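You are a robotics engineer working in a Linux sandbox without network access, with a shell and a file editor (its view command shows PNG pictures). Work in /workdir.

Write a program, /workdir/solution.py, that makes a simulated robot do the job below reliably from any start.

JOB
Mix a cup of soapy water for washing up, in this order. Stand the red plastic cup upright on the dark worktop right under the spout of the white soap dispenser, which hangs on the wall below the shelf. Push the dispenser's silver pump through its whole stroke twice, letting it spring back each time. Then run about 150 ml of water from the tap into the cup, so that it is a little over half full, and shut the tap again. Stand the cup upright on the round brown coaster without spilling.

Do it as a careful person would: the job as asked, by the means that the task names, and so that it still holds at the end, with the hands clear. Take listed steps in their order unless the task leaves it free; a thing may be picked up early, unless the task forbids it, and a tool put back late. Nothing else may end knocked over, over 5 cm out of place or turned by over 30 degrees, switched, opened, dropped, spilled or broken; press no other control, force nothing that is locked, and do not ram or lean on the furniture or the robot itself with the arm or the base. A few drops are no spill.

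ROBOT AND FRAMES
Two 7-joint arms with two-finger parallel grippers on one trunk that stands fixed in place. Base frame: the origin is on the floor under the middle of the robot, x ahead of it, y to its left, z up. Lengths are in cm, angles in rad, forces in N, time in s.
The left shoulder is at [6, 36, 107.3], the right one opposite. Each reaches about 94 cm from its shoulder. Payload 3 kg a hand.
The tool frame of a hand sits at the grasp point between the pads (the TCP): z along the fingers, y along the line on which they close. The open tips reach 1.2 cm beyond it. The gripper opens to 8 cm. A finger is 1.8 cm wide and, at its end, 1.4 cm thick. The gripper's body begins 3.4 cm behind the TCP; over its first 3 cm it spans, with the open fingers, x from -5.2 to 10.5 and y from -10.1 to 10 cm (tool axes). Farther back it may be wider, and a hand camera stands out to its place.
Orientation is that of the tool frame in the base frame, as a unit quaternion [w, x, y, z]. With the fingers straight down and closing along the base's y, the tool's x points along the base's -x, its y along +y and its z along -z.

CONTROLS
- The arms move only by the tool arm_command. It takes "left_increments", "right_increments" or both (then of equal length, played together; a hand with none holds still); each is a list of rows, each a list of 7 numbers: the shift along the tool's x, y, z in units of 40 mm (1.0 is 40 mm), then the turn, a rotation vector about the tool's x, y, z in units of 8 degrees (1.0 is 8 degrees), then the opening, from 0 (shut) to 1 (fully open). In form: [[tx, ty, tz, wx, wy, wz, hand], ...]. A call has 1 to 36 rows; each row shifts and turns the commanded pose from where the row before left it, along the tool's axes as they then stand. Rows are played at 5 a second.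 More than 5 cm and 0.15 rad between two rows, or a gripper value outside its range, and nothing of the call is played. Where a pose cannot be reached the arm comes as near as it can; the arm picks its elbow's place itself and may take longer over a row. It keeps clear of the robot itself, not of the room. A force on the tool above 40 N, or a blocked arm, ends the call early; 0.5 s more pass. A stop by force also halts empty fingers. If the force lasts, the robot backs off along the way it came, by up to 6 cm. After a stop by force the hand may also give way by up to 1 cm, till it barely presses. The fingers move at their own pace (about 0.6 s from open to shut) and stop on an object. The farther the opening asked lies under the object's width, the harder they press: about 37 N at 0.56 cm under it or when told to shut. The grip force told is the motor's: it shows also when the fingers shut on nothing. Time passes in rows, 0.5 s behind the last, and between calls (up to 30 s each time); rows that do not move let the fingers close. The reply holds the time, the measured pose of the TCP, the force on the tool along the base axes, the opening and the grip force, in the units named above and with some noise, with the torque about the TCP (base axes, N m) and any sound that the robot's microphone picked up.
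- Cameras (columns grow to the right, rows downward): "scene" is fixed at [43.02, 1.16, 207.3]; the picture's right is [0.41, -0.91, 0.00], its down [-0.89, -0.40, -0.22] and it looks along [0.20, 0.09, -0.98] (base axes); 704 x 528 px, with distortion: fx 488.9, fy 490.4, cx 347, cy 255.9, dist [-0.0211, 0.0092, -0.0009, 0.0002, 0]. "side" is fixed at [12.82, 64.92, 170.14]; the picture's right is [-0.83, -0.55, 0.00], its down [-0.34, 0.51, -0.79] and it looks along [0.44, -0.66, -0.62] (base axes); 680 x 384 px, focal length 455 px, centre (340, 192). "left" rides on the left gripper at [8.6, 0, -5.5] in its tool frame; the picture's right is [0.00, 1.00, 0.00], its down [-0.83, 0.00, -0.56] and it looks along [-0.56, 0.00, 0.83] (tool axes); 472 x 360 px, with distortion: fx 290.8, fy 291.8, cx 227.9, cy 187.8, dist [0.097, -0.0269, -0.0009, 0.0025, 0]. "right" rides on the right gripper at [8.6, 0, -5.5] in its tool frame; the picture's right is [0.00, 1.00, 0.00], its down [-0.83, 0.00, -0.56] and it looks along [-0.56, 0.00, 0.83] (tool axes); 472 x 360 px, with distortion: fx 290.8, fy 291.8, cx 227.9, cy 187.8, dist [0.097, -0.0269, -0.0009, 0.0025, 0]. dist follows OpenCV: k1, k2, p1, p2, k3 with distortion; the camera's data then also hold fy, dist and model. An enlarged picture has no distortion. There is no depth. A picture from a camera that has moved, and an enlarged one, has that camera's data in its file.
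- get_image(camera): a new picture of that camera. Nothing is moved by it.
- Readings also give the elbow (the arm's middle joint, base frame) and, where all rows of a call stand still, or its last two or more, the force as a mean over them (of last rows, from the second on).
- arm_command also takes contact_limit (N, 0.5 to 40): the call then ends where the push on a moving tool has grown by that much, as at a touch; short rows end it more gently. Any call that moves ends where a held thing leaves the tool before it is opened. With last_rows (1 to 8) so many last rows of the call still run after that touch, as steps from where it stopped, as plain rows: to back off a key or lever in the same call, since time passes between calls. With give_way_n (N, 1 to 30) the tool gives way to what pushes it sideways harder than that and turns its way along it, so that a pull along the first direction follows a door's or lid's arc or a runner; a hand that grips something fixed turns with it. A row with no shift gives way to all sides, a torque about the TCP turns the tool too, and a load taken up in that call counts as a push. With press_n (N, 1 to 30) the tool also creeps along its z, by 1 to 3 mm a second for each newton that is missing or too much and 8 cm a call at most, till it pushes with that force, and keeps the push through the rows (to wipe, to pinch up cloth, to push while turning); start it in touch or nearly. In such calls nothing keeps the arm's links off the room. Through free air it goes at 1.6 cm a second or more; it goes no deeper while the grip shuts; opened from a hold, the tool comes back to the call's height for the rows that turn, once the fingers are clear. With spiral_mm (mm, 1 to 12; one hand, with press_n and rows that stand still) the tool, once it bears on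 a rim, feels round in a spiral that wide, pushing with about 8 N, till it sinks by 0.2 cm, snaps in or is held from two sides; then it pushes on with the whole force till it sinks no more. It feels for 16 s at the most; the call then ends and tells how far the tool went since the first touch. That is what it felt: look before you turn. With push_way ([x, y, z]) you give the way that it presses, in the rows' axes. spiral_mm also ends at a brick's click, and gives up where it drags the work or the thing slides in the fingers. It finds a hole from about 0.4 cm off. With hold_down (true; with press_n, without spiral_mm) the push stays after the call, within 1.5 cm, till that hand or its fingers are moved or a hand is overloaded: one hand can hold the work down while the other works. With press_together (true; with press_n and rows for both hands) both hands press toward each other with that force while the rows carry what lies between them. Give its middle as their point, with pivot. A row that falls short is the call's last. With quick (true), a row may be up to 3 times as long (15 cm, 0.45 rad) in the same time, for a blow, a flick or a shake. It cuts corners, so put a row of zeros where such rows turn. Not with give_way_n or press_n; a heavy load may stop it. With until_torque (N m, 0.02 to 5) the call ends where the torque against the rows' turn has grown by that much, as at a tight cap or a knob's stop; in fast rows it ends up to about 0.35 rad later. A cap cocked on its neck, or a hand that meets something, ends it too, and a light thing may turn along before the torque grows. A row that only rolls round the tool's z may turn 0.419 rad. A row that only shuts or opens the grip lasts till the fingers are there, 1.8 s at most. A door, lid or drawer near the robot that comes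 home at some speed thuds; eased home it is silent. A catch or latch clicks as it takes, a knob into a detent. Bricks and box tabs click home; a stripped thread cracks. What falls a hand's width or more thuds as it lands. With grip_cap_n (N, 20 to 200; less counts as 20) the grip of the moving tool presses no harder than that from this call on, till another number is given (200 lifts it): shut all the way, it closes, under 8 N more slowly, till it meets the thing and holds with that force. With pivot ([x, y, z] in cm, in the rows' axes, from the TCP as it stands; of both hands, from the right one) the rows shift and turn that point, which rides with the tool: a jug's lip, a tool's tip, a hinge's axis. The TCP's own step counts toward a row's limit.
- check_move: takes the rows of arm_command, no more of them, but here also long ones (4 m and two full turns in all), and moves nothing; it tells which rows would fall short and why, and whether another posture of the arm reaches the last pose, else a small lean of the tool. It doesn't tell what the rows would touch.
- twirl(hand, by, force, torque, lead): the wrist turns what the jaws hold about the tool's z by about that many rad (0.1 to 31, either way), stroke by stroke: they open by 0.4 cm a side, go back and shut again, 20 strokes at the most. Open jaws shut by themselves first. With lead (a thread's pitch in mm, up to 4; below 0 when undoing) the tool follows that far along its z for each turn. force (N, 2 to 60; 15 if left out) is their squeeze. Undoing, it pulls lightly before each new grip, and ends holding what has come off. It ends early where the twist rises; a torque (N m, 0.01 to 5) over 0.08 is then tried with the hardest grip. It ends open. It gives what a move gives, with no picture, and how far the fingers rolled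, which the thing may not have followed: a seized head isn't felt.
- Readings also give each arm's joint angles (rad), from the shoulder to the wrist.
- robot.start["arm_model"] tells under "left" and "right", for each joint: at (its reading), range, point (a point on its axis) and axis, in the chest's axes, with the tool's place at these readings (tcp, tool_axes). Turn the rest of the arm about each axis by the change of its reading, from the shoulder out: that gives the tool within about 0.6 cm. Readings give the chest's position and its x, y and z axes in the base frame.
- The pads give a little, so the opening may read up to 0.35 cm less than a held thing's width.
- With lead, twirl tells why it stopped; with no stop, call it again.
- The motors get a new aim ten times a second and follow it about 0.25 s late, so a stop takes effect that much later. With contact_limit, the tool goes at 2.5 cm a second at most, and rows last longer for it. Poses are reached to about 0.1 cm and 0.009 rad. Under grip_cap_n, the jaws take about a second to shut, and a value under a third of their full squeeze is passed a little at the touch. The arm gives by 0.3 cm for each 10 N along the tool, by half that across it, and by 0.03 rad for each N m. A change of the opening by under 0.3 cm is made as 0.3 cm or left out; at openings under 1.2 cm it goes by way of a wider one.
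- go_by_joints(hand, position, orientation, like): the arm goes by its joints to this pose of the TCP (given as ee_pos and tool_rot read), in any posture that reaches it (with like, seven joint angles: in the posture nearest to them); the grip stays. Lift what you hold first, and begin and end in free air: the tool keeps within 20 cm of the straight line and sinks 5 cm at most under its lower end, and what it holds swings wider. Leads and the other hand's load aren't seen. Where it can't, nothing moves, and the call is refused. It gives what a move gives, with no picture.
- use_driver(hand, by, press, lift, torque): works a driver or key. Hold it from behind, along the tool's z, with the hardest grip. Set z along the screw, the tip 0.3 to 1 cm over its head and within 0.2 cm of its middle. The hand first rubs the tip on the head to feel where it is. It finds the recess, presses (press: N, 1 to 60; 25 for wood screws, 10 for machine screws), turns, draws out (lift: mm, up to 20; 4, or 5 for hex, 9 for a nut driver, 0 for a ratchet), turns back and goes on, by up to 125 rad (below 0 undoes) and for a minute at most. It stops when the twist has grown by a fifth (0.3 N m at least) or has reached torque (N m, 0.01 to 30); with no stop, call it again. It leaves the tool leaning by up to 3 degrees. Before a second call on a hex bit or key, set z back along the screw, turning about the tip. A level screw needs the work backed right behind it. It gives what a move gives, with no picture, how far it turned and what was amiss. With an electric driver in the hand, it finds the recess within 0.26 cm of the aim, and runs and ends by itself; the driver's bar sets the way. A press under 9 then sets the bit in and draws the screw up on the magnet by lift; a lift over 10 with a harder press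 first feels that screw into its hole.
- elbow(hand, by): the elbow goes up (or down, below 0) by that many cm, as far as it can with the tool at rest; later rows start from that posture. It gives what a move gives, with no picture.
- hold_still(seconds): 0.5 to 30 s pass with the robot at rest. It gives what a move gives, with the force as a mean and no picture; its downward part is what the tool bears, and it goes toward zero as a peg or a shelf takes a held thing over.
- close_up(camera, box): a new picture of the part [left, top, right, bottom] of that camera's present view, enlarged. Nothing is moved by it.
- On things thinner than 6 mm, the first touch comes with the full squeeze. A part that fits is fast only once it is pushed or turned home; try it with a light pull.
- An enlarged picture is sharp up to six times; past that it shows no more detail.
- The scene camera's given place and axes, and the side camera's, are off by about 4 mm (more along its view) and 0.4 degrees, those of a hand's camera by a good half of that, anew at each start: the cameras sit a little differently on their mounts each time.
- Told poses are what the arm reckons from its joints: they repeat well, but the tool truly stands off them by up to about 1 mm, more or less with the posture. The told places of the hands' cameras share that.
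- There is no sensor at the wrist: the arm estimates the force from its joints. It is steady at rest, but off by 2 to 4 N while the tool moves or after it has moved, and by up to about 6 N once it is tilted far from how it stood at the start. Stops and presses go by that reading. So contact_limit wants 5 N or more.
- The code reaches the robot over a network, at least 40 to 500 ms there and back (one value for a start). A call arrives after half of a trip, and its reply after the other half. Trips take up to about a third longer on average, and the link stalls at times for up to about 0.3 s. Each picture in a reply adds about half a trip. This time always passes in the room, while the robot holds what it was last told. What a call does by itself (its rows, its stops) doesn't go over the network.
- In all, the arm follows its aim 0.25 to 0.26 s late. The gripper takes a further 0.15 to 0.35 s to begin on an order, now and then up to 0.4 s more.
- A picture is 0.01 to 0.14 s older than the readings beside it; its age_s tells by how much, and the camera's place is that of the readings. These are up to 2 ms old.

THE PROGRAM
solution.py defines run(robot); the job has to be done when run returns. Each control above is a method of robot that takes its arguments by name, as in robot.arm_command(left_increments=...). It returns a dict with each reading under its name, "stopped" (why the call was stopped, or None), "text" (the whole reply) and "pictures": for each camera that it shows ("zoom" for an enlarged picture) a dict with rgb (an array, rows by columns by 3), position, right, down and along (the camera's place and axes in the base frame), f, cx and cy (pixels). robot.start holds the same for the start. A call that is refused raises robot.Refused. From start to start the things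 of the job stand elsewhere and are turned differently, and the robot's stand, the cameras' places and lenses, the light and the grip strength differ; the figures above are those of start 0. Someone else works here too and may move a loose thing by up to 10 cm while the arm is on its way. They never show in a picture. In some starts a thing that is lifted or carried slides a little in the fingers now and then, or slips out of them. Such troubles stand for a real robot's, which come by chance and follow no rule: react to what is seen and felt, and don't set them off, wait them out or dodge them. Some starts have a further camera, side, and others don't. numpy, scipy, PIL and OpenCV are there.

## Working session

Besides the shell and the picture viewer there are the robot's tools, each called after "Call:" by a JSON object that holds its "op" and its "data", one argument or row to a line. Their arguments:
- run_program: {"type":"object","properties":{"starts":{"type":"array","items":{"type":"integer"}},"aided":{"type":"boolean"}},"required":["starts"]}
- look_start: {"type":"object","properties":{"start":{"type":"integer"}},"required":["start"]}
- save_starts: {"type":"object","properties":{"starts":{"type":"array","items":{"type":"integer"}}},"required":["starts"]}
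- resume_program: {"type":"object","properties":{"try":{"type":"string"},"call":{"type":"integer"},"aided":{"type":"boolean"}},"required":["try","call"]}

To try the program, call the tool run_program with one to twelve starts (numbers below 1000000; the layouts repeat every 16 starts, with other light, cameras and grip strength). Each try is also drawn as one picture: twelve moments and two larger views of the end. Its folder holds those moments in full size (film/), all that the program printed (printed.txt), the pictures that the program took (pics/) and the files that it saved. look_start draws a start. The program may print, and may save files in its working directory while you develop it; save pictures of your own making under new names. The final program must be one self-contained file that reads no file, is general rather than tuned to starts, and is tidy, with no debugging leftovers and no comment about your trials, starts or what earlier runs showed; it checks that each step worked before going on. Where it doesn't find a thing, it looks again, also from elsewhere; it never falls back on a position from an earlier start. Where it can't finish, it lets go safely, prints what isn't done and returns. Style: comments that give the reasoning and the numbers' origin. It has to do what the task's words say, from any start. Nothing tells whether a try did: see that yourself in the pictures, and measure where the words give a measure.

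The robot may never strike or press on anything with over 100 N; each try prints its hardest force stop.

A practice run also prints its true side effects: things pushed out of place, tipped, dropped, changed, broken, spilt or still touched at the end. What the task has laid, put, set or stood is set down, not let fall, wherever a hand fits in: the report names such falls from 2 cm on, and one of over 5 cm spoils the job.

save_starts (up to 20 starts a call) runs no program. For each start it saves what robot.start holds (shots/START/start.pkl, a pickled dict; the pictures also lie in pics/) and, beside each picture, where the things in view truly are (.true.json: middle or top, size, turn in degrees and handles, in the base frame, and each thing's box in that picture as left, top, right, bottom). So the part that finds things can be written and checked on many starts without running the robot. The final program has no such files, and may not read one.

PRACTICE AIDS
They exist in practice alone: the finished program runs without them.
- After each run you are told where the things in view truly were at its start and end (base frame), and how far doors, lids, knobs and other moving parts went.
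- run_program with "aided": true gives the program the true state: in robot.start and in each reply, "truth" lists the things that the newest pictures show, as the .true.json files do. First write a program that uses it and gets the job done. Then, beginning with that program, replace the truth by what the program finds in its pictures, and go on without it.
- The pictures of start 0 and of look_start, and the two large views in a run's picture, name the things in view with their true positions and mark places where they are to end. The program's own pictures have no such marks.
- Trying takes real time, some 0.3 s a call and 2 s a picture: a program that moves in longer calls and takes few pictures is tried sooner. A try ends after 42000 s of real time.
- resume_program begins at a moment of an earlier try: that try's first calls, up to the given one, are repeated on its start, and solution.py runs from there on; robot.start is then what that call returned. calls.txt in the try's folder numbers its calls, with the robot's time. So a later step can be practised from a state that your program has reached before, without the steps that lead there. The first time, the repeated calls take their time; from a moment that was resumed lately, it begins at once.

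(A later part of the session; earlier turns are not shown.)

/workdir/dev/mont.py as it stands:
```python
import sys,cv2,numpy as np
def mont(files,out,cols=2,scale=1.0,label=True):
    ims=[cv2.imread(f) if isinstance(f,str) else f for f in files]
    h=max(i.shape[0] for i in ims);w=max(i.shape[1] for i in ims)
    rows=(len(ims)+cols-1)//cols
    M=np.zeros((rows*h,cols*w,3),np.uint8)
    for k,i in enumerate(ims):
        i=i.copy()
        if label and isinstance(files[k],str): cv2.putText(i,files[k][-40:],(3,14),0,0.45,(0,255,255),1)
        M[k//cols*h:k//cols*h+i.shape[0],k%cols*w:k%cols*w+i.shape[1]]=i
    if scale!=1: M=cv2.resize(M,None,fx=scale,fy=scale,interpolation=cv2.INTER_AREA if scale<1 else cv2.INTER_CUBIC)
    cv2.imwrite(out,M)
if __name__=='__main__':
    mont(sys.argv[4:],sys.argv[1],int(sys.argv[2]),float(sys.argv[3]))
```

View /workdir/dev/m1.jpg

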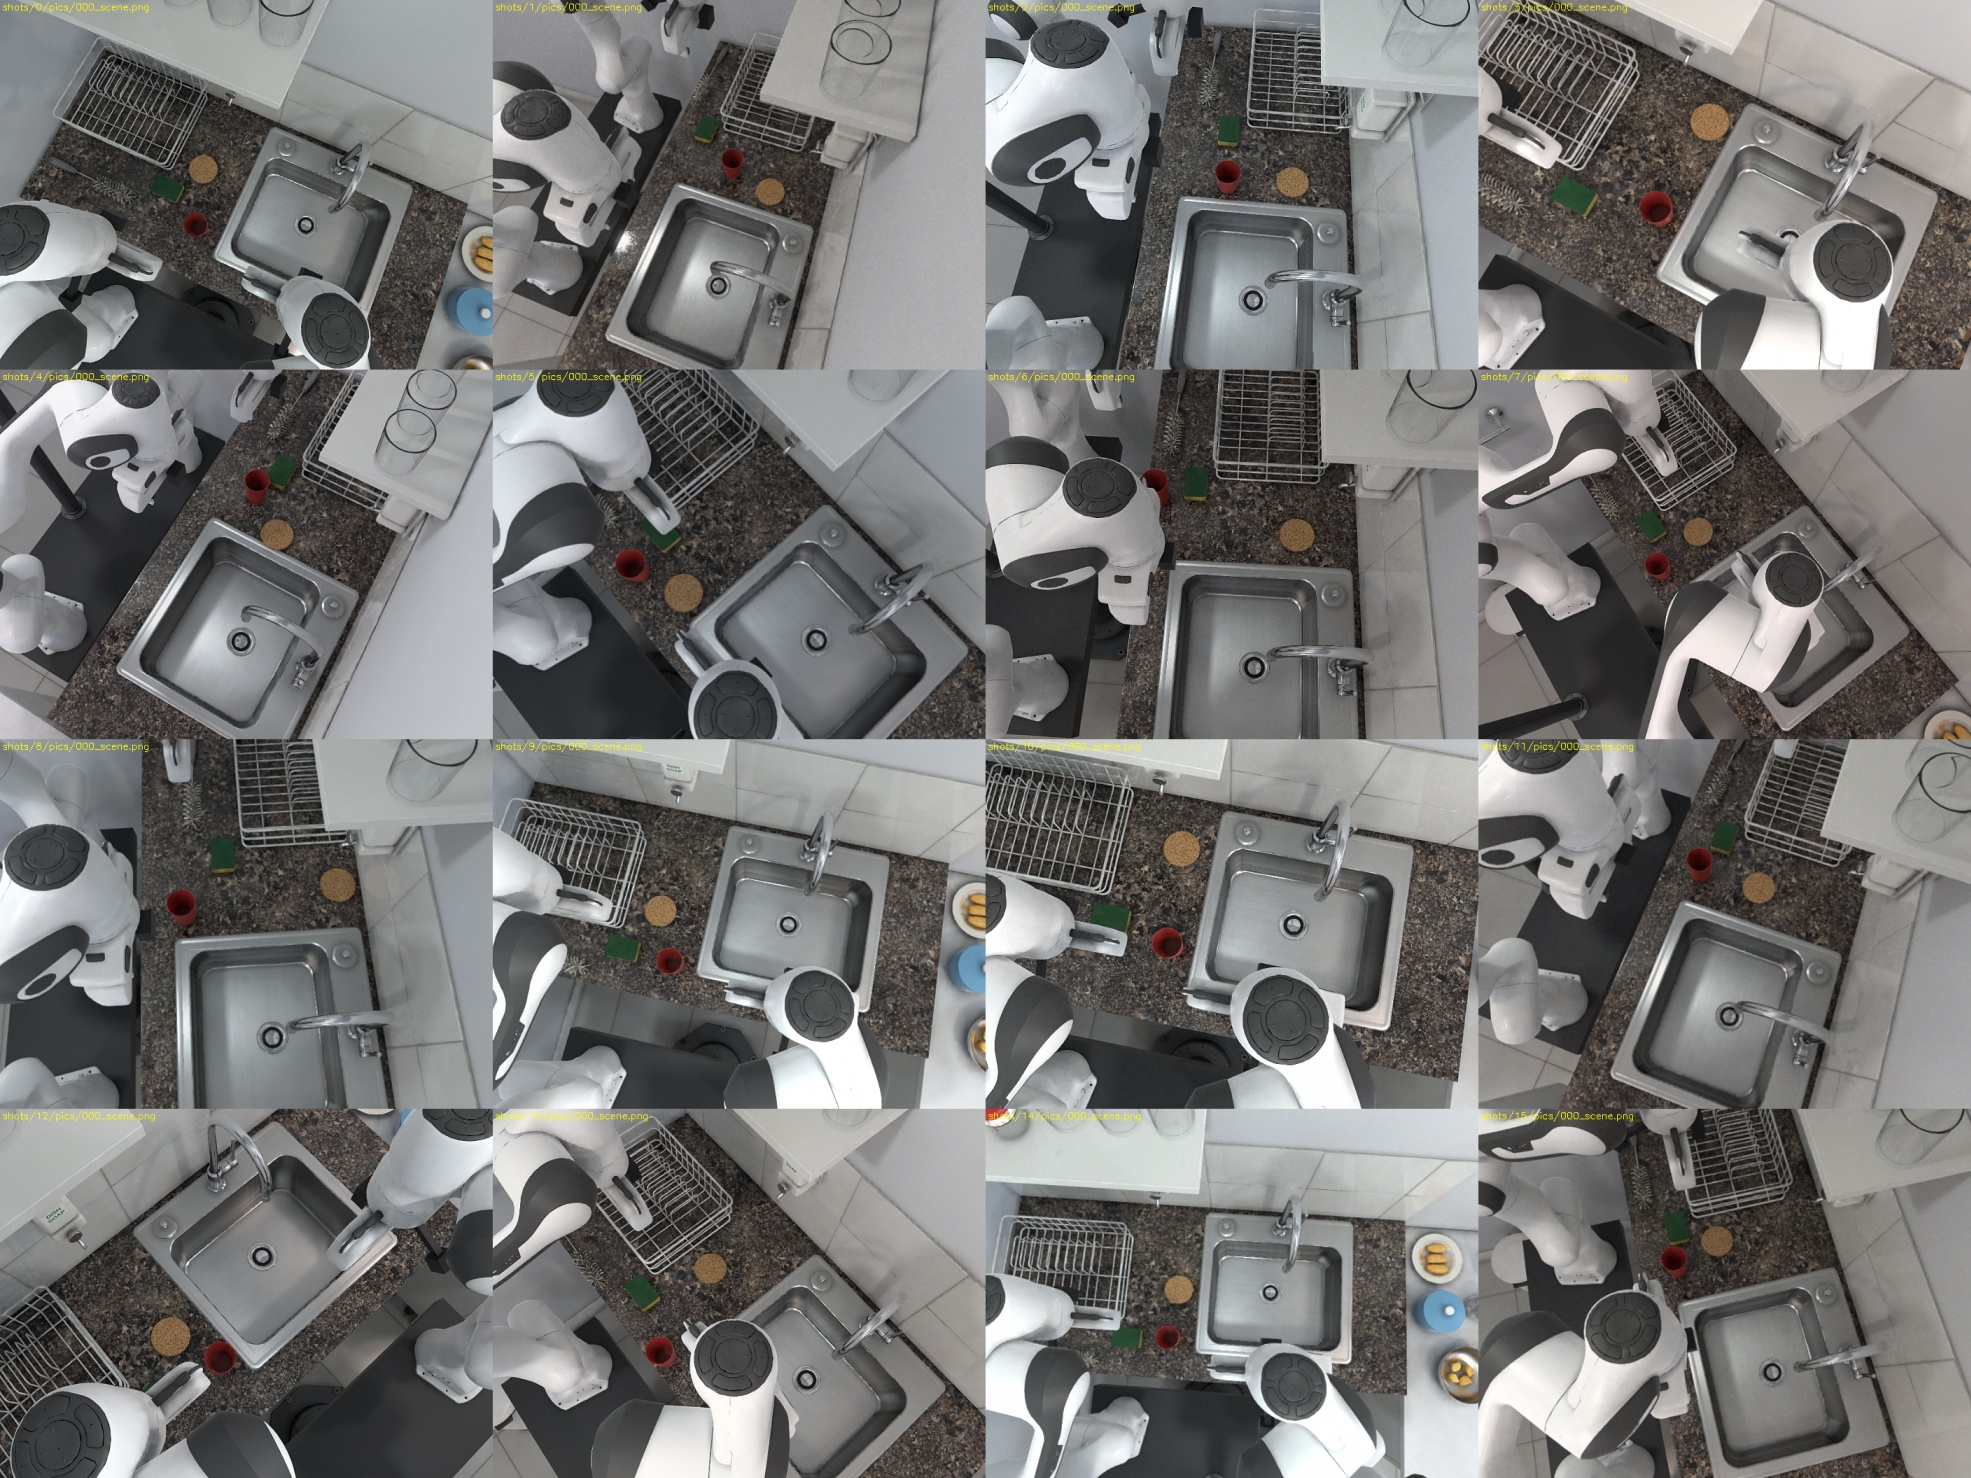

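```bash
cd /workdir; cat > dev/tab.py <<'E'
import json,glob,pickle,sys
for s in sorted(int(p.split('/')[1]) for p in glob.glob('shots/*')):
    T={}
    for f in glob.glob(f'shots/{s}/pics/*.true.json'):
        for t in json.load(open(f))['things']: T[t['name']]=t
    d=pickle.load(open(f'shots/{s}/start.pkl','rb'))
    print(s,list(d['pictures']),d['left_ee_pos'],d['left_tool_rot'],d['right_ee_pos'],d['chest position'],d['pictures']['left']['rgb'].shape,d['pictures']['left']['f'],d['pictures']['scene']['f'])
    for n,t in sorted(T.items()):
        print('   ',n,{k:v for k,v in t.items() if k not in('name','box','moves')})
E
python3 dev/tab.py
```

```text
0 ['scene', 'right', 'left', 'side'] [34.55, 22.15, 145.52] [0.0, 0.001, 1.0, 0.001] [39.54, -10.86, 141.54] [-0.01, -0.0, 107.28] (360, 472, 3) 290.8 488.9
    coaster {'centre': [62.9, 25.2, 91.3], 'size': [10.0, 10.0, 0.6], 'yaw': 157.0, 'tilt': 0, 'foot_top_z': [91.0, 91.6]}
    dish soap pump {'centre': [79.4, 21.0, 121.9], 'handles': [[78.8, 21.0, 121.9]], 'axis': [1.0, 0.0, 0.0], 'now': -0.0, 'shut_open': [0.0, 1.1]}
    plastic cup {'centre': [44.4, 17.7, 96.0], 'size': [7.4, 7.2, 10.0], 'yaw': 91.0, 'tilt': 0, 'foot_top_z': [91.0, 101.0]}
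    spot under the soap dispenser {'top': [78.0, 21.0, 91.0], 'size': [15.0, 15.0], 'yaw': -90.0}
    tap spout {'centre': [75.0, -17.0, 118.2], 'handles': [[63.8, -17.0, 114.6]], 'axis': [0.0, 0.0, 1.0], 'pivot': [82.8, -17.0, 100.2], 'now': 0.0, 'shut_open': [0.0, 60.0]}
1 ['scene', 'right', 'left', 'side'] [43.31, 21.83, 142.46] [0.0, 0.0, 1.0, 0.0] [44.41, -19.54, 139.18] [-0.01, -0.02, 107.3] (360, 472, 3) 290.8 468.7
    coaster {'centre': [69.9, 12.1, 91.3], 'size': [10.0, 10.0, 0.6], 'yaw': -110.0, 'tilt': 0, 'foot_top_z': [91.0, 91.6]}
    dish soap pump {'centre': [79.4, 16.0, 121.9], 'handles': [[78.7, 16.0, 121.9]], 'axis': [1.0, 0.0, 0.0], 'now': -0.0, 'shut_open': [0.0, 1.1]}
    plastic cup {'centre': [54.9, 15.2, 96.0], 'size': [7.4, 7.2, 10.0], 'yaw': 77.0, 'tilt': 0, 'foot_top_z': [91.0, 101.0]}
    spot under the soap dispenser {'top': [78.0, 16.0, 91.0], 'size': [15.0, 15.0], 'yaw': -90.0}
    tap spout {'centre': [75.0, -22.0, 118.2], 'handles': [[63.8, -22.0, 114.6]], 'axis': [0.0, 0.0, 1.0], 'pivot': [82.8, -22.0, 100.2], 'now': 0.0, 'shut_open': [0.0, 60.0]}
    tumbler {'centre': [77.6, 5.0, 161.6], 'size': [8.0, 7.8, 9.2], 'yaw': -90.0, 'tilt': 0, 'foot_top_z': [157.0, 166.2]}
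2 ['scene', 'right', 'left', 'side'] [36.33, 19.08, 144.82] [0.0, 0.001, 1.0, 0.0] [33.08, -5.84, 144.16] [-0.02, -0.0, 107.31] (360, 472, 3) 290.8 545.3
    coaster {'centre': [66.3, 17.3, 91.3], 'size': [10.0, 10.0, 0.6], 'yaw': -59.0, 'tilt': 0, 'foot_top_z': [91.0, 91.6]}
    dial {'centre': [70.6, 38.0, 161.8], 'axis': [0.0, 0.0, -1.0], 'pivot': [70.6, 38.0, 160.9], 'now': 0.0, 'shut_open': [0.0, 355.0]}
    dish soap pump {'centre': [74.4, 21.0, 121.9], 'handles': [[73.8, 21.0, 121.9]], 'axis': [1.0, 0.0, 0.0], 'now': -0.0, 'shut_open': [0.0, 1.1]}
    kitchen timer {'centre': [70.6, 38.0, 158.7], 'size': [6.2, 6.2, 3.4], 'yaw': -90.0, 'tilt': 0, 'foot_top_z': [157.0, 160.4]}
    plastic cup {'centre': [46.4, 14.6, 96.0], 'size': [7.4, 7.2, 10.0], 'yaw': 42.0, 'tilt': 0, 'foot_top_z': [91.0, 101.0]}
    spot under the soap dispenser {'top': [73.0, 21.0, 91.0], 'size': [15.0, 15.0], 'yaw': -90.0}
    tumbler {'centre': [72.6, 10.0, 161.6], 'size': [8.0, 7.8, 9.2], 'yaw': -90.0, 'tilt': 0, 'foot_top_z': [157.0, 166.2]}
3 ['scene', 'right', 'left', 'side'] [41.48, 25.21, 142.76] [0.0, 0.0, 1.0, 0.0] [44.11, -20.29, 135.07] [0.01, 0.02, 107.3] (360, 472, 3) 290.8 662.6
    coaster {'centre': [72.8, 11.0, 91.3], 'size': [10.0, 10.0, 0.6], 'yaw': -133.0, 'tilt': 0, 'foot_top_z': [91.0, 91.6]}
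    dish soap pump {'centre': [74.4, 16.0, 121.9], 'handles': [[73.8, 16.0, 121.9]], 'axis': [1.0, 0.0, 0.0], 'now': -0.0, 'shut_open': [0.0, 1.1]}
    plastic cup {'centre': [46.1, 10.5, 96.0], 'size': [7.4, 7.2, 10.0], 'yaw': 65.0, 'tilt': 0, 'foot_top_z': [91.0, 101.0]}
    spot under the soap dispenser {'top': [73.0, 16.0, 91.0], 'size': [15.0, 15.0], 'yaw': -90.0}
    tap spout {'centre': [70.0, -22.0, 118.2], 'handles': [[58.8, -22.0, 114.6]], 'axis': [0.0, 0.0, 1.0], 'pivot': [77.8, -22.0, 100.2], 'now': 0.0, 'shut_open': [0.0, 60.0]}
    tumbler {'centre': [72.6, 5.0, 161.6], 'size': [8.0, 7.8, 9.2], 'yaw': -90.0, 'tilt': 0, 'foot_top_z': [157.0, 166.2]}
4 ['scene', 'right', 'left', 'side'] [41.14, 25.67, 141.91] [0.0, 0.001, 1.0, 0.0] [33.58, -1.66, 142.05] [-0.01, -0.0, 107.29] (360, 472, 3) 290.8 709.2
    coaster {'centre': [52.6, 19.0, 91.5], 'size': [10.0, 10.0, 0.6], 'yaw': -5.0, 'tilt': 2, 'foot_top_z': [91.0, 91.9]}
    dish soap pump {'centre': [74.4, 26.0, 121.9], 'handles': [[73.8, 26.0, 121.9]], 'axis': [1.0, 0.0, 0.0], 'now': -0.0, 'shut_open': [0.0, 1.1]}
    plastic cup {'centre': [40.7, 27.6, 96.0], 'size': [7.4, 7.2, 10.0], 'yaw': 3.0, 'tilt': 0, 'foot_top_z': [91.0, 101.0]}
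    spot under the soap dispenser {'top': [73.0, 26.0, 91.0], 'size': [15.0, 15.0], 'yaw': -90.0}
    tap spout {'centre': [70.0, -12.0, 118.2], 'handles': [[58.8, -12.0, 114.6]], 'axis': [0.0, 0.0, 1.0], 'pivot': [77.8, -12.0, 100.2], 'now': 0.0, 'shut_open': [0.0, 60.0]}
    tumbler {'centre': [72.6, 15.0, 161.6], 'size': [8.0, 7.8, 9.2], 'yaw': -90.0, 'tilt': 0, 'foot_top_z': [157.0, 166.2]}
5 ['scene', 'right', 'left', 'side'] [41.33, 25.45, 142.35] [-0.001, 0.001, 1.0, 0.001] [32.82, -7.19, 141.97] [-0.02, -0.0, 107.3] (360, 472, 3) 290.8 645.0
    coaster {'centre': [37.0, 16.8, 91.3], 'size': [10.0, 10.0, 0.6], 'yaw': -172.0, 'tilt': 0, 'foot_top_z': [91.0, 91.6]}
    dish soap pump {'centre': [74.4, 21.0, 121.9], 'handles': [[73.7, 21.0, 121.9]], 'axis': [1.0, 0.0, 0.0], 'now': -0.0, 'shut_open': [0.0, 1.1]}
    plastic cup {'centre': [31.8, 29.2, 96.0], 'size': [7.4, 7.2, 10.0], 'yaw': -141.0, 'tilt': 0, 'foot_top_z': [91.0, 101.0]}
    spot under the soap dispenser {'top': [73.0, 21.0, 91.0], 'size': [15.0, 15.0], 'yaw': -90.0}
    tumbler {'centre': [72.6, 10.0, 161.6], 'size': [8.0, 7.8, 9.2], 'yaw': -90.0, 'tilt': 0, 'foot_top_z': [157.0, 166.2]}
6 ['scene', 'right', 'left', 'side'] [37.25, 17.44, 143.02] [0.0, 0.0, 1.0, -0.001] [45.54, -16.69, 139.66] [0.01, -0.02, 107.3] (360, 472, 3) 290.8 618.0
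    coaster {'centre': [77.2, 9.0, 91.3], 'size': [10.0, 10.0, 0.6], 'yaw': -3.0, 'tilt': 0, 'foot_top_z': [91.0, 91.6]}
    dish soap pump {'centre': [84.4, 11.0, 121.9], 'handles': [[83.7, 11.0, 121.9]], 'axis': [1.0, 0.0, 0.0], 'now': -0.0, 'shut_open': [0.0, 1.1]}
    plastic cup {'centre': [36.6, 18.9, 96.0], 'size': [7.4, 7.2, 10.0], 'yaw': -73.0, 'tilt': 0, 'foot_top_z': [91.0, 101.0]}
    spot under the soap dispenser {'top': [83.0, 11.0, 91.0], 'size': [15.0, 15.0], 'yaw': -90.0}
    tap spout {'centre': [80.0, -27.0, 118.2], 'handles': [[68.8, -27.0, 114.6]], 'axis': [0.0, 0.0, 1.0], 'pivot': [87.8, -27.0, 100.2], 'now': 0.0, 'shut_open': [0.0, 60.0]}
7 ['scene', 'right', 'left', 'side'] [46.22, 28.54, 140.39] [0.0, 0.001, 1.0, 0.0] [46.66, -13.3, 138.65] [-0.01, 0.02, 107.3] (360, 472, 3) 290.8 526.2
    coaster {'centre': [51.2, 22.6, 91.3], 'size': [10.0, 10.0, 0.6], 'yaw': -109.0, 'tilt': 0, 'foot_top_z': [91.0, 91.6]}
    dial {'centre': [75.6, 38.0, 161.8], 'axis': [0.0, 0.0, -1.0], 'pivot': [75.6, 38.0, 160.9], 'now': 0.0, 'shut_open': [0.0, 355.0]}
    dish soap pump {'centre': [79.4, 21.0, 121.9], 'handles': [[78.8, 21.0, 121.9]], 'axis': [1.0, 0.0, 0.0], 'now': -0.0, 'shut_open': [0.0, 1.1]}
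    kitchen timer {'centre': [75.6, 38.0, 158.7], 'size': [6.2, 6.2, 3.4], 'yaw': -90.0, 'tilt': 0, 'foot_top_z': [157.0, 160.4]}
    plastic cup {'centre': [33.7, 18.2, 96.0], 'size': [7.4, 7.2, 10.0], 'yaw': -110.0, 'tilt': 0, 'foot_top_z': [91.0, 101.0]}
    spot under the soap dispenser {'top': [78.0, 21.0, 91.0], 'size': [15.0, 15.0], 'yaw': -90.0}
    tap spout {'centre': [75.0, -17.0, 118.2], 'handles': [[63.8, -17.0, 114.6]], 'axis': [0.0, 0.0, 1.0], 'pivot': [82.8, -17.0, 100.2], 'now': 0.0, 'shut_open': [0.0, 60.0]}
    tumbler {'centre': [77.6, 10.0, 161.6], 'size': [8.0, 7.8, 9.2], 'yaw': -90.0, 'tilt': 0, 'foot_top_z': [157.0, 166.2]}
8 ['scene', 'right', 'left', 'side'] [40.7, 26.44, 139.95] [0.0, 0.0, 1.0, 0.0] [32.09, -9.86, 143.84] [0.0, 0.0, 107.31] (360, 472, 3) 290.8 631.5
    coaster {'centre': [78.1, 17.3, 91.3], 'size': [10.0, 10.0, 0.6], 'yaw': 13.0, 'tilt': 0, 'foot_top_z': [91.0, 91.6]}
    dish soap pump {'centre': [74.4, 16.0, 121.9], 'handles': [[73.7, 16.0, 121.9]], 'axis': [1.0, 0.0, 0.0], 'now': -0.0, 'shut_open': [0.0, 1.1]}
    plastic cup {'centre': [35.1, 11.3, 96.0], 'size': [7.4, 7.2, 10.0], 'yaw': -23.0, 'tilt': 0, 'foot_top_z': [91.0, 101.0]}
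    spot under the soap dispenser {'top': [73.0, 16.0, 91.0], 'size': [15.0, 15.0], 'yaw': -90.0}
    tumbler {'centre': [72.6, 5.0, 161.6], 'size': [8.0, 7.8, 9.2], 'yaw': -90.0, 'tilt': 0, 'foot_top_z': [157.0, 166.2]}
9 ['scene', 'right', 'left', 'side'] [47.63, 29.8, 140.79] [0.0, -0.002, 1.0, 0.001] [39.07, -12.59, 141.2] [0.0, -0.01, 107.3] (360, 472, 3) 290.8 542.0
    coaster {'centre': [59.4, 24.9, 91.3], 'size': [10.0, 10.0, 0.6], 'yaw': 124.0, 'tilt': 0, 'foot_top_z': [91.0, 91.6]}
    dish soap pump {'centre': [84.4, 21.0, 121.9], 'handles': [[83.8, 21.0, 121.9]], 'axis': [1.0, 0.0, 0.0], 'now': -0.0, 'shut_open': [0.0, 1.1]}
    plastic cup {'centre': [44.2, 16.5, 96.0], 'size': [7.4, 7.2, 10.0], 'yaw': -90.0, 'tilt': 0, 'foot_top_z': [91.0, 101.0]}
    spot under the soap dispenser {'top': [83.0, 21.0, 91.0], 'size': [15.0, 15.0], 'yaw': -90.0}
    tumbler {'centre': [82.6, 10.0, 161.6], 'size': [8.0, 7.8, 9.2], 'yaw': -90.0, 'tilt': 0, 'foot_top_z': [157.0, 166.2]}
10 ['scene', 'right', 'left', 'side'] [43.98, 20.45, 136.35] [0.0, 0.0, 1.0, 0.0] [39.57, -10.89, 142.44] [-0.01, -0.0, 107.29] (360, 472, 3) 290.8 621.2
    coaster {'centre': [74.5, 13.7, 91.3], 'size': [10.0, 10.0, 0.6], 'yaw': 118.0, 'tilt': 0, 'foot_top_z': [91.0, 91.6]}
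    dial {'centre': [75.6, 33.0, 161.8], 'axis': [0.0, 0.0, -1.0], 'pivot': [75.6, 33.0, 160.9], 'now': 0.0, 'shut_open': [0.0, 355.0]}
    dish soap pump {'centre': [79.4, 16.0, 121.9], 'handles': [[78.8, 16.0, 121.9]], 'axis': [1.0, 0.0, 0.0], 'now': -0.0, 'shut_open': [0.0, 1.1]}
    kitchen timer {'centre': [75.6, 33.0, 158.7], 'size': [6.2, 6.2, 3.4], 'yaw': -90.0, 'tilt': 0, 'foot_top_z': [157.0, 160.4]}
    plastic cup {'centre': [48.0, 10.7, 96.0], 'size': [7.4, 7.2, 10.0], 'yaw': -81.0, 'tilt': 0, 'foot_top_z': [91.0, 101.0]}
    spot under the soap dispenser {'top': [78.0, 16.0, 91.0], 'size': [15.0, 15.0], 'yaw': -90.0}
    tap spout {'centre': [75.0, -22.0, 118.2], 'handles': [[63.8, -22.0, 114.6]], 'axis': [0.0, 0.0, 1.0], 'pivot': [82.8, -22.0, 100.2], 'now': 0.0, 'shut_open': [0.0, 60.0]}
    tumbler {'centre': [77.6, 5.0, 161.6], 'size': [8.0, 7.8, 9.2], 'yaw': -90.0, 'tilt': 0, 'foot_top_z': [157.0, 166.2]}
11 ['scene', 'right', 'left', 'side'] [50.68, 31.0, 138.93] [0.0, 0.0, 1.0, 0.0] [31.7, -11.2, 145.19] [0.0, -0.02, 107.31] (360, 472, 3) 290.8 562.4
    coaster {'centre': [53.0, 16.0, 91.3], 'size': [10.0, 10.0, 0.6], 'yaw': -148.0, 'tilt': 0, 'foot_top_z': [91.0, 91.6]}
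    dish soap pump {'centre': [74.4, 16.0, 121.9], 'handles': [[73.8, 16.0, 121.9]], 'axis': [1.0, 0.0, 0.0], 'now': -0.0, 'shut_open': [0.0, 1.1]}
    plastic cup {'centre': [34.6, 14.5, 96.0], 'size': [7.4, 7.2, 10.0], 'yaw': -113.0, 'tilt': 0, 'foot_top_z': [91.0, 101.0]}
    spot under the soap dispenser {'top': [73.0, 16.0, 91.0], 'size': [15.0, 15.0], 'yaw': -90.0}
    tumbler {'centre': [72.6, 5.0, 161.6], 'size': [8.0, 7.8, 9.2], 'yaw': -90.0, 'tilt': 0, 'foot_top_z': [157.0, 166.2]}
12 ['scene', 'right', 'left', 'side'] [39.08, 28.83, 144.76] [-0.001, 0.0, 1.0, 0.001] [38.59, -13.92, 142.67] [-0.0, 0.0, 107.29] (360, 472, 3) 290.8 635.4
    coaster {'centre': [57.9, 19.7, 91.3], 'size': [10.0, 10.0, 0.6], 'yaw': 94.0, 'tilt': 0, 'foot_top_z': [91.0, 91.6]}
    dish soap pump {'centre': [79.4, 21.0, 121.9], 'handles': [[78.8, 21.0, 121.9]], 'axis': [1.0, 0.0, 0.0], 'now': -0.0, 'shut_open': [0.0, 1.1]}
    plastic cup {'centre': [44.4, 14.1, 96.0], 'size': [7.4, 7.2, 10.0], 'yaw': 142.0, 'tilt': 0, 'foot_top_z': [91.0, 101.0]}
    spot under the soap dispenser {'top': [78.0, 21.0, 91.0], 'size': [15.0, 15.0], 'yaw': -90.0}
    tap spout {'centre': [75.0, -17.0, 118.2], 'handles': [[63.8, -17.0, 114.6]], 'axis': [0.0, 0.0, 1.0], 'pivot': [82.8, -17.0, 100.2], 'now': 0.0, 'shut_open': [0.0, 60.0]}
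    tumbler {'centre': [77.6, 19.0, 161.6], 'size': [8.0, 7.8, 9.2], 'yaw': -90.0, 'tilt': 0, 'foot_top_z': [157.0, 166.2]}
13 ['scene', 'right', 'left', 'side'] [38.73, 35.31, 141.26] [0.0, 0.0, 1.0, 0.0] [33.15, -5.54, 144.98] [0.01, 0.02, 107.31] (360, 472, 3) 290.8 592.2
    coaster {'centre': [53.8, 31.6, 91.3], 'size': [10.0, 10.0, 0.6], 'yaw': 171.0, 'tilt': 0, 'foot_top_z': [91.0, 91.6]}
    dish soap pump {'centre': [74.4, 26.0, 121.9], 'handles': [[73.7, 26.0, 121.9]], 'axis': [1.0, 0.0, 0.0], 'now': -0.0, 'shut_open': [0.0, 1.1]}
    plastic cup {'centre': [27.0, 18.5, 96.0], 'size': [7.4, 7.2, 10.0], 'yaw': 71.0, 'tilt': 0, 'foot_top_z': [91.0, 101.0]}
    spot under the soap dispenser {'top': [73.0, 26.0, 91.0], 'size': [15.0, 15.0], 'yaw': -90.0}
    tumbler {'centre': [72.6, 15.0, 161.6], 'size': [8.0, 7.8, 9.2], 'yaw': -90.0, 'tilt': 0, 'foot_top_z': [157.0, 166.2]}
14 ['scene', 'right', 'left', 'side'] [38.98, 28.92, 141.23] [0.0, 0.0, 1.0, 0.0] [32.41, -8.89, 144.25] [-0.0, 0.01, 107.3] (360, 472, 3) 290.8 486.0
    coaster {'centre': [53.5, 17.1, 91.3], 'size': [10.0, 10.0, 0.6], 'yaw': -68.0, 'tilt': 0, 'foot_top_z': [91.0, 91.6]}
    dial {'centre': [70.6, 38.0, 161.8], 'axis': [0.0, 0.0, -1.0], 'pivot': [70.6, 38.0, 160.9], 'now': 0.0, 'shut_open': [0.0, 355.0]}
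    dish soap pump {'centre': [74.4, 21.0, 121.9], 'handles': [[73.7, 21.0, 121.9]], 'axis': [1.0, 0.0, 0.0], 'now': -0.0, 'shut_open': [0.0, 1.1]}
    kitchen timer {'centre': [70.6, 38.0, 158.7], 'size': [6.2, 6.2, 3.4], 'yaw': -90.0, 'tilt': 0, 'foot_top_z': [157.0, 160.4]}
    plastic cup {'centre': [36.7, 17.8, 96.0], 'size': [7.4, 7.2, 10.0], 'yaw': -34.0, 'tilt': 0, 'foot_top_z': [91.0, 101.0]}
    spot under the soap dispenser {'top': [73.0, 21.0, 91.0], 'size': [15.0, 15.0], 'yaw': -90.0}
    tumbler {'centre': [72.6, 10.0, 161.6], 'size': [8.0, 7.8, 9.2], 'yaw': -90.0, 'tilt': 0, 'foot_top_z': [157.0, 166.2]}
15 ['scene', 'right', 'left', 'side'] [41.35, 25.41, 144.16] [0.001, 0.0, 1.0, -0.001] [32.28, -9.09, 142.95] [0.0, -0.01, 107.3] (360, 472, 3) 290.8 550.4
    coaster {'centre': [48.5, 26.3, 91.3], 'size': [10.0, 10.0, 0.6], 'yaw': -106.0, 'tilt': 0, 'foot_top_z': [91.0, 91.6]}
    dish soap pump {'centre': [74.4, 21.0, 121.9], 'handles': [[73.7, 21.0, 121.9]], 'axis': [1.0, 0.0, 0.0], 'now': -0.0, 'shut_open': [0.0, 1.1]}
    kitchen timer {'centre': [70.6, 38.0, 158.7], 'size': [6.2, 6.2, 3.4], 'yaw': -90.0, 'tilt': 0, 'foot_top_z': [157.0, 160.4]}
    plastic cup {'centre': [34.4, 20.5, 96.0], 'size': [7.4, 7.2, 10.0], 'yaw': 4.0, 'tilt': 0, 'foot_top_z': [91.0, 101.0]}
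    spot under the soap dispenser {'top': [73.0, 21.0, 91.0], 'size': [15.0, 15.0], 'yaw': -90.0}
    tumbler {'centre': [72.6, 10.0, 161.6], 'size': [8.0, 7.8, 9.2], 'yaw': -90.0, 'tilt': 0, 'foot_top_z': [157.0, 166.2]}
```

```bash
cd /workdir; python3 dev/mont.py dev/m1.jpg 4 1 $(for i in $(seq 0 15); do echo shots/$i/pics/000_right.png; done)
```

```text
(no output)
```

View /workdir/dev/m1.jpg

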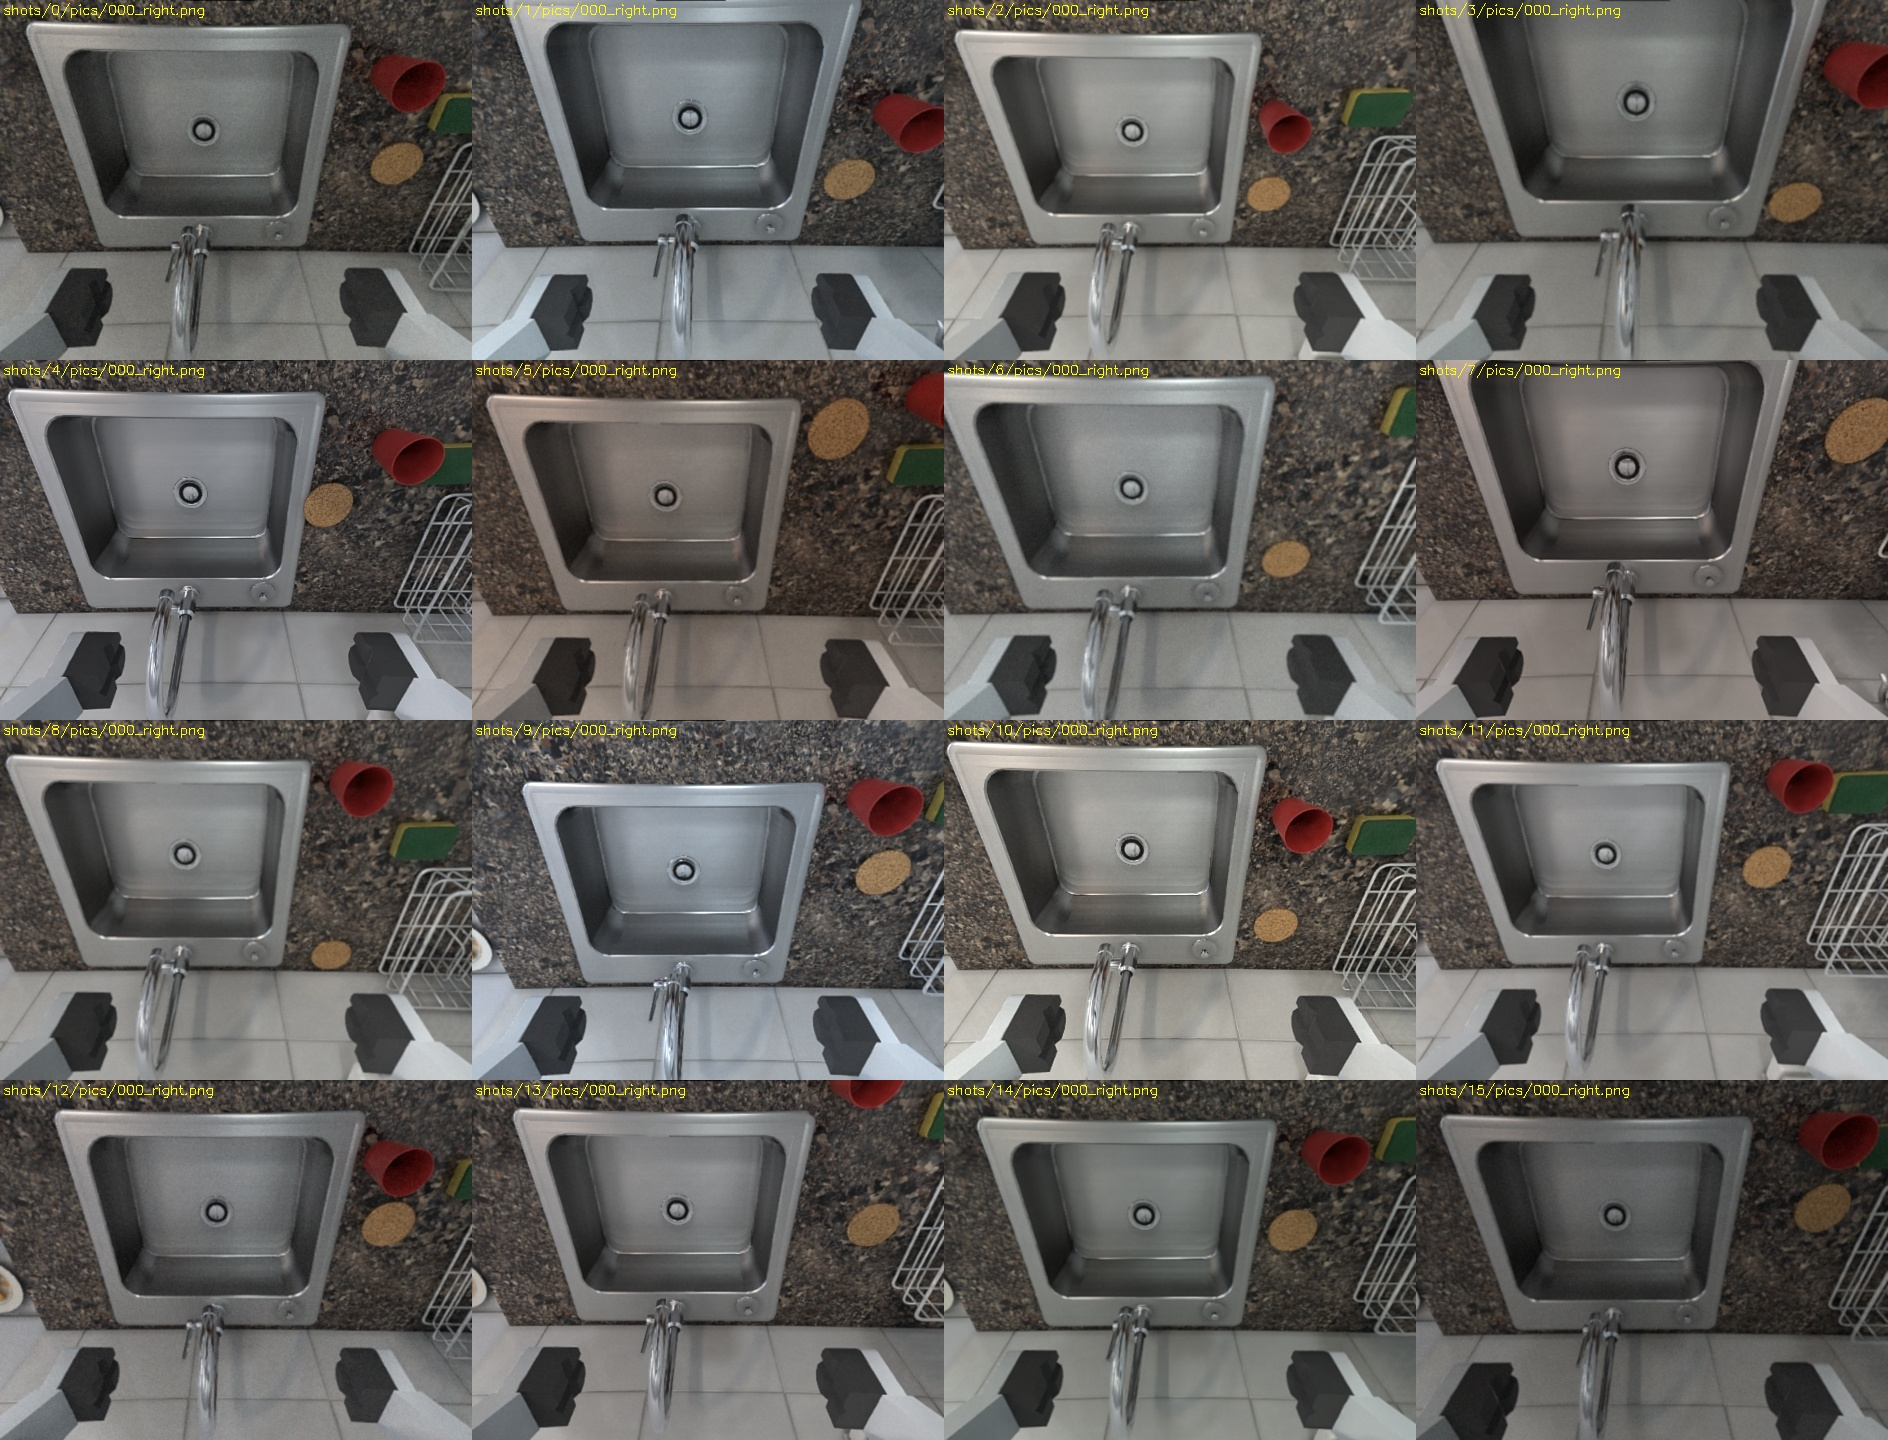

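```bash
cd /workdir; cat > dev/lib0.py <<'E'
import numpy as np, cv2, pickle, time
from scipy.spatial.transform import Rotation as Rot, Slerp

def quat_to_R(q): return Rot.from_quat([q[1],q[2],q[3],q[0]]).as_matrix()
def R_to_quat(R):
    q=Rot.from_matrix(R).as_quat(); return [float(q[3]),float(q[0]),float(q[1]),float(q[2])]
def aim(yaw,pitch,roll=0):
    """fingers heading yaw, pitch down; roll 0: camera on top; 180: camera below (degrees)"""
    y,p=np.radians([yaw,pitch])
    z=np.array([np.cos(y)*np.cos(p),np.sin(y)*np.cos(p),-np.sin(p)])
    x=np.array([np.cos(y)*np.sin(p),np.sin(y)*np.sin(p),np.cos(p)])
    return np.column_stack([x,np.cross(z,x),z])@Rot.from_rotvec([0,0,np.radians(roll)]).as_matrix()
class Bot:
    def __init__(s,robot):
        s.r=robot; s.last=robot.start; s.open={h:robot.start[h+'_finger_gap']/8 for h in('left','right')}
        for h in s.open:
            s.open[h]=min(1,max(0,s.open[h]))
            if robot.start[h+'_finger_force']>5: s.open[h]=0
    def pose(s,h): return np.array(s.last[h+'_ee_pos'],float),quat_to_R(s.last[h+'_tool_rot'])
    def rows(s,h,way,step=3.0,turn=0.12):
        p,R=s.pose(h); rows=[]
        for p1,R1 in way:
            p1=p if p1 is None else np.array(p1,float); R1=R if R1 is None else R1
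            rv=Rot.from_matrix(R.T@R1).as_rotvec()
            n=max(1,int(np.ceil(max(np.linalg.norm(p1-p)/step,np.linalg.norm(rv)/turn))))
            d=(p1-p)/n
            for i in range(n):
                rows.append([*(R.T@d/4),*(rv/n/np.radians(8)),s.open[h]]); R=R@Rot.from_rotvec(rv/n).as_matrix()
            p=p1
        return [[float(v) for v in r] for r in rows]
    def send(s,h,rows,**k):
        for i in range(0,len(rows),36):
            s.last=s.r.arm_command(**{h+'_increments':rows[i:i+36]},**k)
            if s.last['stopped']: print('STOP',s.last['stopped']); break
        return s.last
    def go(s,h,p=None,R=None,step=3.0,turn=0.12,**k):
        r=s.send(h,s.rows(h,[(p,R)],step,turn),**k); s.say(h,'go %s'%(None if p is None else np.round(p,1))); return r
    def grip(s,h,o,**k):
        s.open[h]=o; r=s.send(h,[[0,0,0,0,0,0,o]],**k); s.say(h,'grip'); return r
    def joints(s,h,p,R,like=None):
        k={} if like is None else {'like':[float(v) for v in like]}
        s.last=s.r.go_by_joints(hand=h,position=[float(v) for v in p],orientation=R_to_quat(R),**k); s.say(h,'joints'); return s.last
    def still(s,t):
        s.last=s.r.hold_still(seconds=t); return s.last
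    def say(s,h,w=''):
        l=s.last
        print(h,w,'t',l['clock'],'pos',l[h+'_ee_pos'],'F',l[h+'_ft_force'],'gap',l[h+'_finger_gap'],l[h+'_finger_force'],'q',l[h+'_joint angles'],'el',l[h+'_elbow'])
def truth(r,*names):
    for t in r.get('truth') or []:
        if not names or any(n in t['name'] for n in names): print('   T',{k:v for k,v in t.items() if k!='box'})
E
cat dev/lib0.py - > solution.py <<'E'
def run(robot):
    b=Bot(robot)
    print(type(robot.start.get('truth')), [a for a in dir(robot) if not a.startswith('_')])
    r=robot.close_up(camera='side',box=[270,60,380,200]); print(r['text'], r.keys(), r['pictures'].keys()); truth(r)
    r=robot.close_up(camera='side',box=[100,55,220,185]); truth(r)
    r=robot.close_up(camera='side',box=[300,265,380,345]); truth(r)
    r=robot.close_up(camera='side',box=[310,0,510,150]); truth(r)
    r=b.go('right',[58,-33,122],aim(10,50,180)); print(r['text'], r.keys(), r['pictures'].keys()); truth(r)
    r=robot.get_image(camera='right'); print(r['text'], r.keys()); truth(r)
    r=b.go('right',[68,-34,114],aim(35,50,180)); truth(r)
    r=robot.get_image(camera='right'); truth(r)
    r=robot.close_up(camera='right',box=[130,100,340,300]); truth(r)
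    r=robot.get_image(camera='side'); truth(r)
    r=b.go('left',[58,21,130],aim(0,50,180)); truth(r)
    r=robot.get_image(camera='left'); truth(r)
    r=robot.close_up(camera='left',box=[150,120,310,280]); truth(r)
    print(robot.check_move(left_increments=[[0,0,0,0,0,-20,1]])['text'])
    print(robot.check_move(left_increments=[[0,0,0,0,0,20,1]])['text'])
    print(b.still(1)['text'])
E
```

```text
(no output)
```

Call:
{"op": "run_program", "data": {
  "starts": [0],
  "aided": true
}}

```text
start 0: the program ran to its end; ended at 16 s after 16 calls; force stops 0; side effects: none; picture: runs/002_start0/film.png
truly, at the start (base frame, cm): plastic cup middle [44.4, 17.7, 96.0], turned 91.0 degrees; spot under the soap dispenser top [78.0, 21.0, 91.0], turned -90.0 degrees; dish soap pump middle [79.4, 21.0, 121.9], slid to -0.0 (shut 0.0, open 1.1); coaster middle [62.9, 25.2, 91.3], turned 157.0 degrees; tap spout middle [75.0, -17.0, 118.2], turned to 0.0 degrees (shut 0.0, open 60.0)
truly, at the end (base frame, cm): plastic cup middle [44.4, 17.7, 96.0], turned 91.0 degrees; spot under the soap dispenser top [78.0, 21.0, 91.0], turned -90.0 degrees; dish soap pump middle [79.4, 21.0, 121.9], slid to -0.0 (shut 0.0, open 1.1); coaster middle [62.9, 25.2, 91.3], turned 157.0 degrees; tap spout middle [75.0, -17.0, 118.2], turned to 0.0 degrees (shut 0.0, open 60.0); tap lever middle [82.8, -23.0, 98.2], turned to 0.0 degrees (shut 0.0, open 40.0); tumbler middle [77.6, 19.0, 161.6], turned -90.0 degrees; tumbler middle [77.6, 28.0, 161.6], turned -90.0 degrees; tumbler middle [77.6, 10.0, 161.6], turned -90.0 degrees; kitchen timer middle [75.6, 38.0, 158.7], turned -90.0 degrees; sponge middle [51.6, 33.0, 92.6]; plug middle [82.2, 2.0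, 92.6], turned -90.0 degrees
truly, parts that move: dish soap pump slides from 0 (shut) to 11 (open) mm: -0 at the start, -0 to -0 on the way, -0 at the end; tap spout turns from 0 (shut) to 60 (open) degrees: 0 at the start, 0 to 0 on the way, 0 at the end; tap lever turns from 0 (shut) to 40 (open) degrees: 0 at the start, 0 to 0 on the way, 0 at the end
.0, 121.9]], 'moves': 'slides', 'axis': [1.0, 0.0, 0.0], 'now': -0.0, 'shut_open': [0.0, 1.1]}
   T {'name': 'coaster', 'centre': [62.9, 25.2, 91.3], 'size': [10.0, 10.0, 0.6], 'yaw': 157.0, 'tilt': 0, 'foot_top_z': [91.0, 91.6]}
   T {'name': 'tap spout', 'centre': [75.0, -17.0, 118.2], 'handles': [[63.8, -17.0, 114.6]], 'moves': 'turns', 'axis': [0.0, 0.0, 1.0], 'pivot': [82.8, -17.0, 100.2], 'now': 0.0, 'shut_open': [0.0, 60.0]}
   T {'name': 'tap lever', 'centre': [82.8, -23.0, 98.2], 'handles': [[82.8, -23.5, 104.8]], 'moves': 'turns', 'axis': [0.0, -1.0, 0.0], 'pivot': [82.8, -21.6, 96.2], 'now': 0.0, 'shut_open': [0.0, 40.0]}
   T {'name': 'tumbler', 'centre': [77.6, 19.0, 161.6], 'size': [8.0, 7.8, 9.2], 'yaw': -90.0, 'tilt': 0, 'foot_top_z': [157.0, 166.2]}
   T {'name': 'tumbler', 'centre': [77.6, 28.0, 161.6], 'size': [8.0, 7.8, 9.2], 'yaw': -90.0, 'tilt': 0, 'foot_top_z': [157.0, 166.2]}
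   T {'name': 'tumbler', 'centre': [77.6, 10.0, 161.6], 'size': [8.0, 7.8, 9.2], 'yaw': -90.0, 'tilt': 0, 'foot_top_z': [157.0, 166.2]}
   T {'name': 'kitchen timer', 'centre': [75.6, 38.0, 158.7], 'size': [6.2, 6.2, 3.4], 'yaw': -90.0, 'tilt': 0, 'foot_top_z': [157.0, 160.4]}
   T {'name': 'sponge', 'centre': [51.6, 33.0, 92.6], 'corners': [[54.6, 28.5, 91.3], [54.6, 37.5, 91.3], [48.6, 37.5, 91.3], [48.6, 28.5, 93.9]], 'top_z': 94.2}
   T {'name': 'plug', 'centre': [82.2, 2.0, 92.6], 'size': [6.8, 6.8, 2.7], 'yaw': -90.0, 'tilt': 0, 'foot_top_z': [91.2, 93.9], 'handles': [[82.2, 2.0, 93.5]]}
left hand would fall short: row 1 (row 1: joint 7 at its end (1 is at the shoulder); short by 0.1 cm and 0.192 rad; another posture of the arm reaches the last pose)
every row is in reach
clock: 15.7
left_ee_pos: [57.92, 20.97, 130.01]
left_tool_rot: [0.343, -0.001, 0.939, -0.001]
left_ft_force: [-0.5, -0.5, 0.1]
left_mean force: [-0.33, -0.62, 0.1]
left_ft_torque: [-0.12, 0.04, 0.24]
left_finger_gap: 8.0
left_finger_force: 0.1
left_joint angles: [0.073, -0.417, 0.211, 2.162, -0.157, 0.719, 0.38]
left_elbow: [0.49, 34.7, 139.51]
right_ee_pos: [68.06, -34.1, 113.96]
right_tool_rot: [0.328, -0.277, 0.897, 0.103]
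right_ft_force: [-1.6, -0.3, -0.9]
right_mean force: [-1.56, -0.39, -0.92]
right_ft_torque: [-0.09, -0.23, 0.03]
right_finger_gap: 8.0
right_finger_force: 0.0
right_joint angles: [0.82, -0.07, -0.82, 2.142, 0.667, 0.553, -1.101]
right_elbow: [12.69, -37.61, 139.21]
chest position: [-0.01, -0.0, 107.28]
chest axes: [[1.0, 0.0, 0.0], [0.0, 1.0, 0.0], [0.0, 0.0, 1.0]]
```

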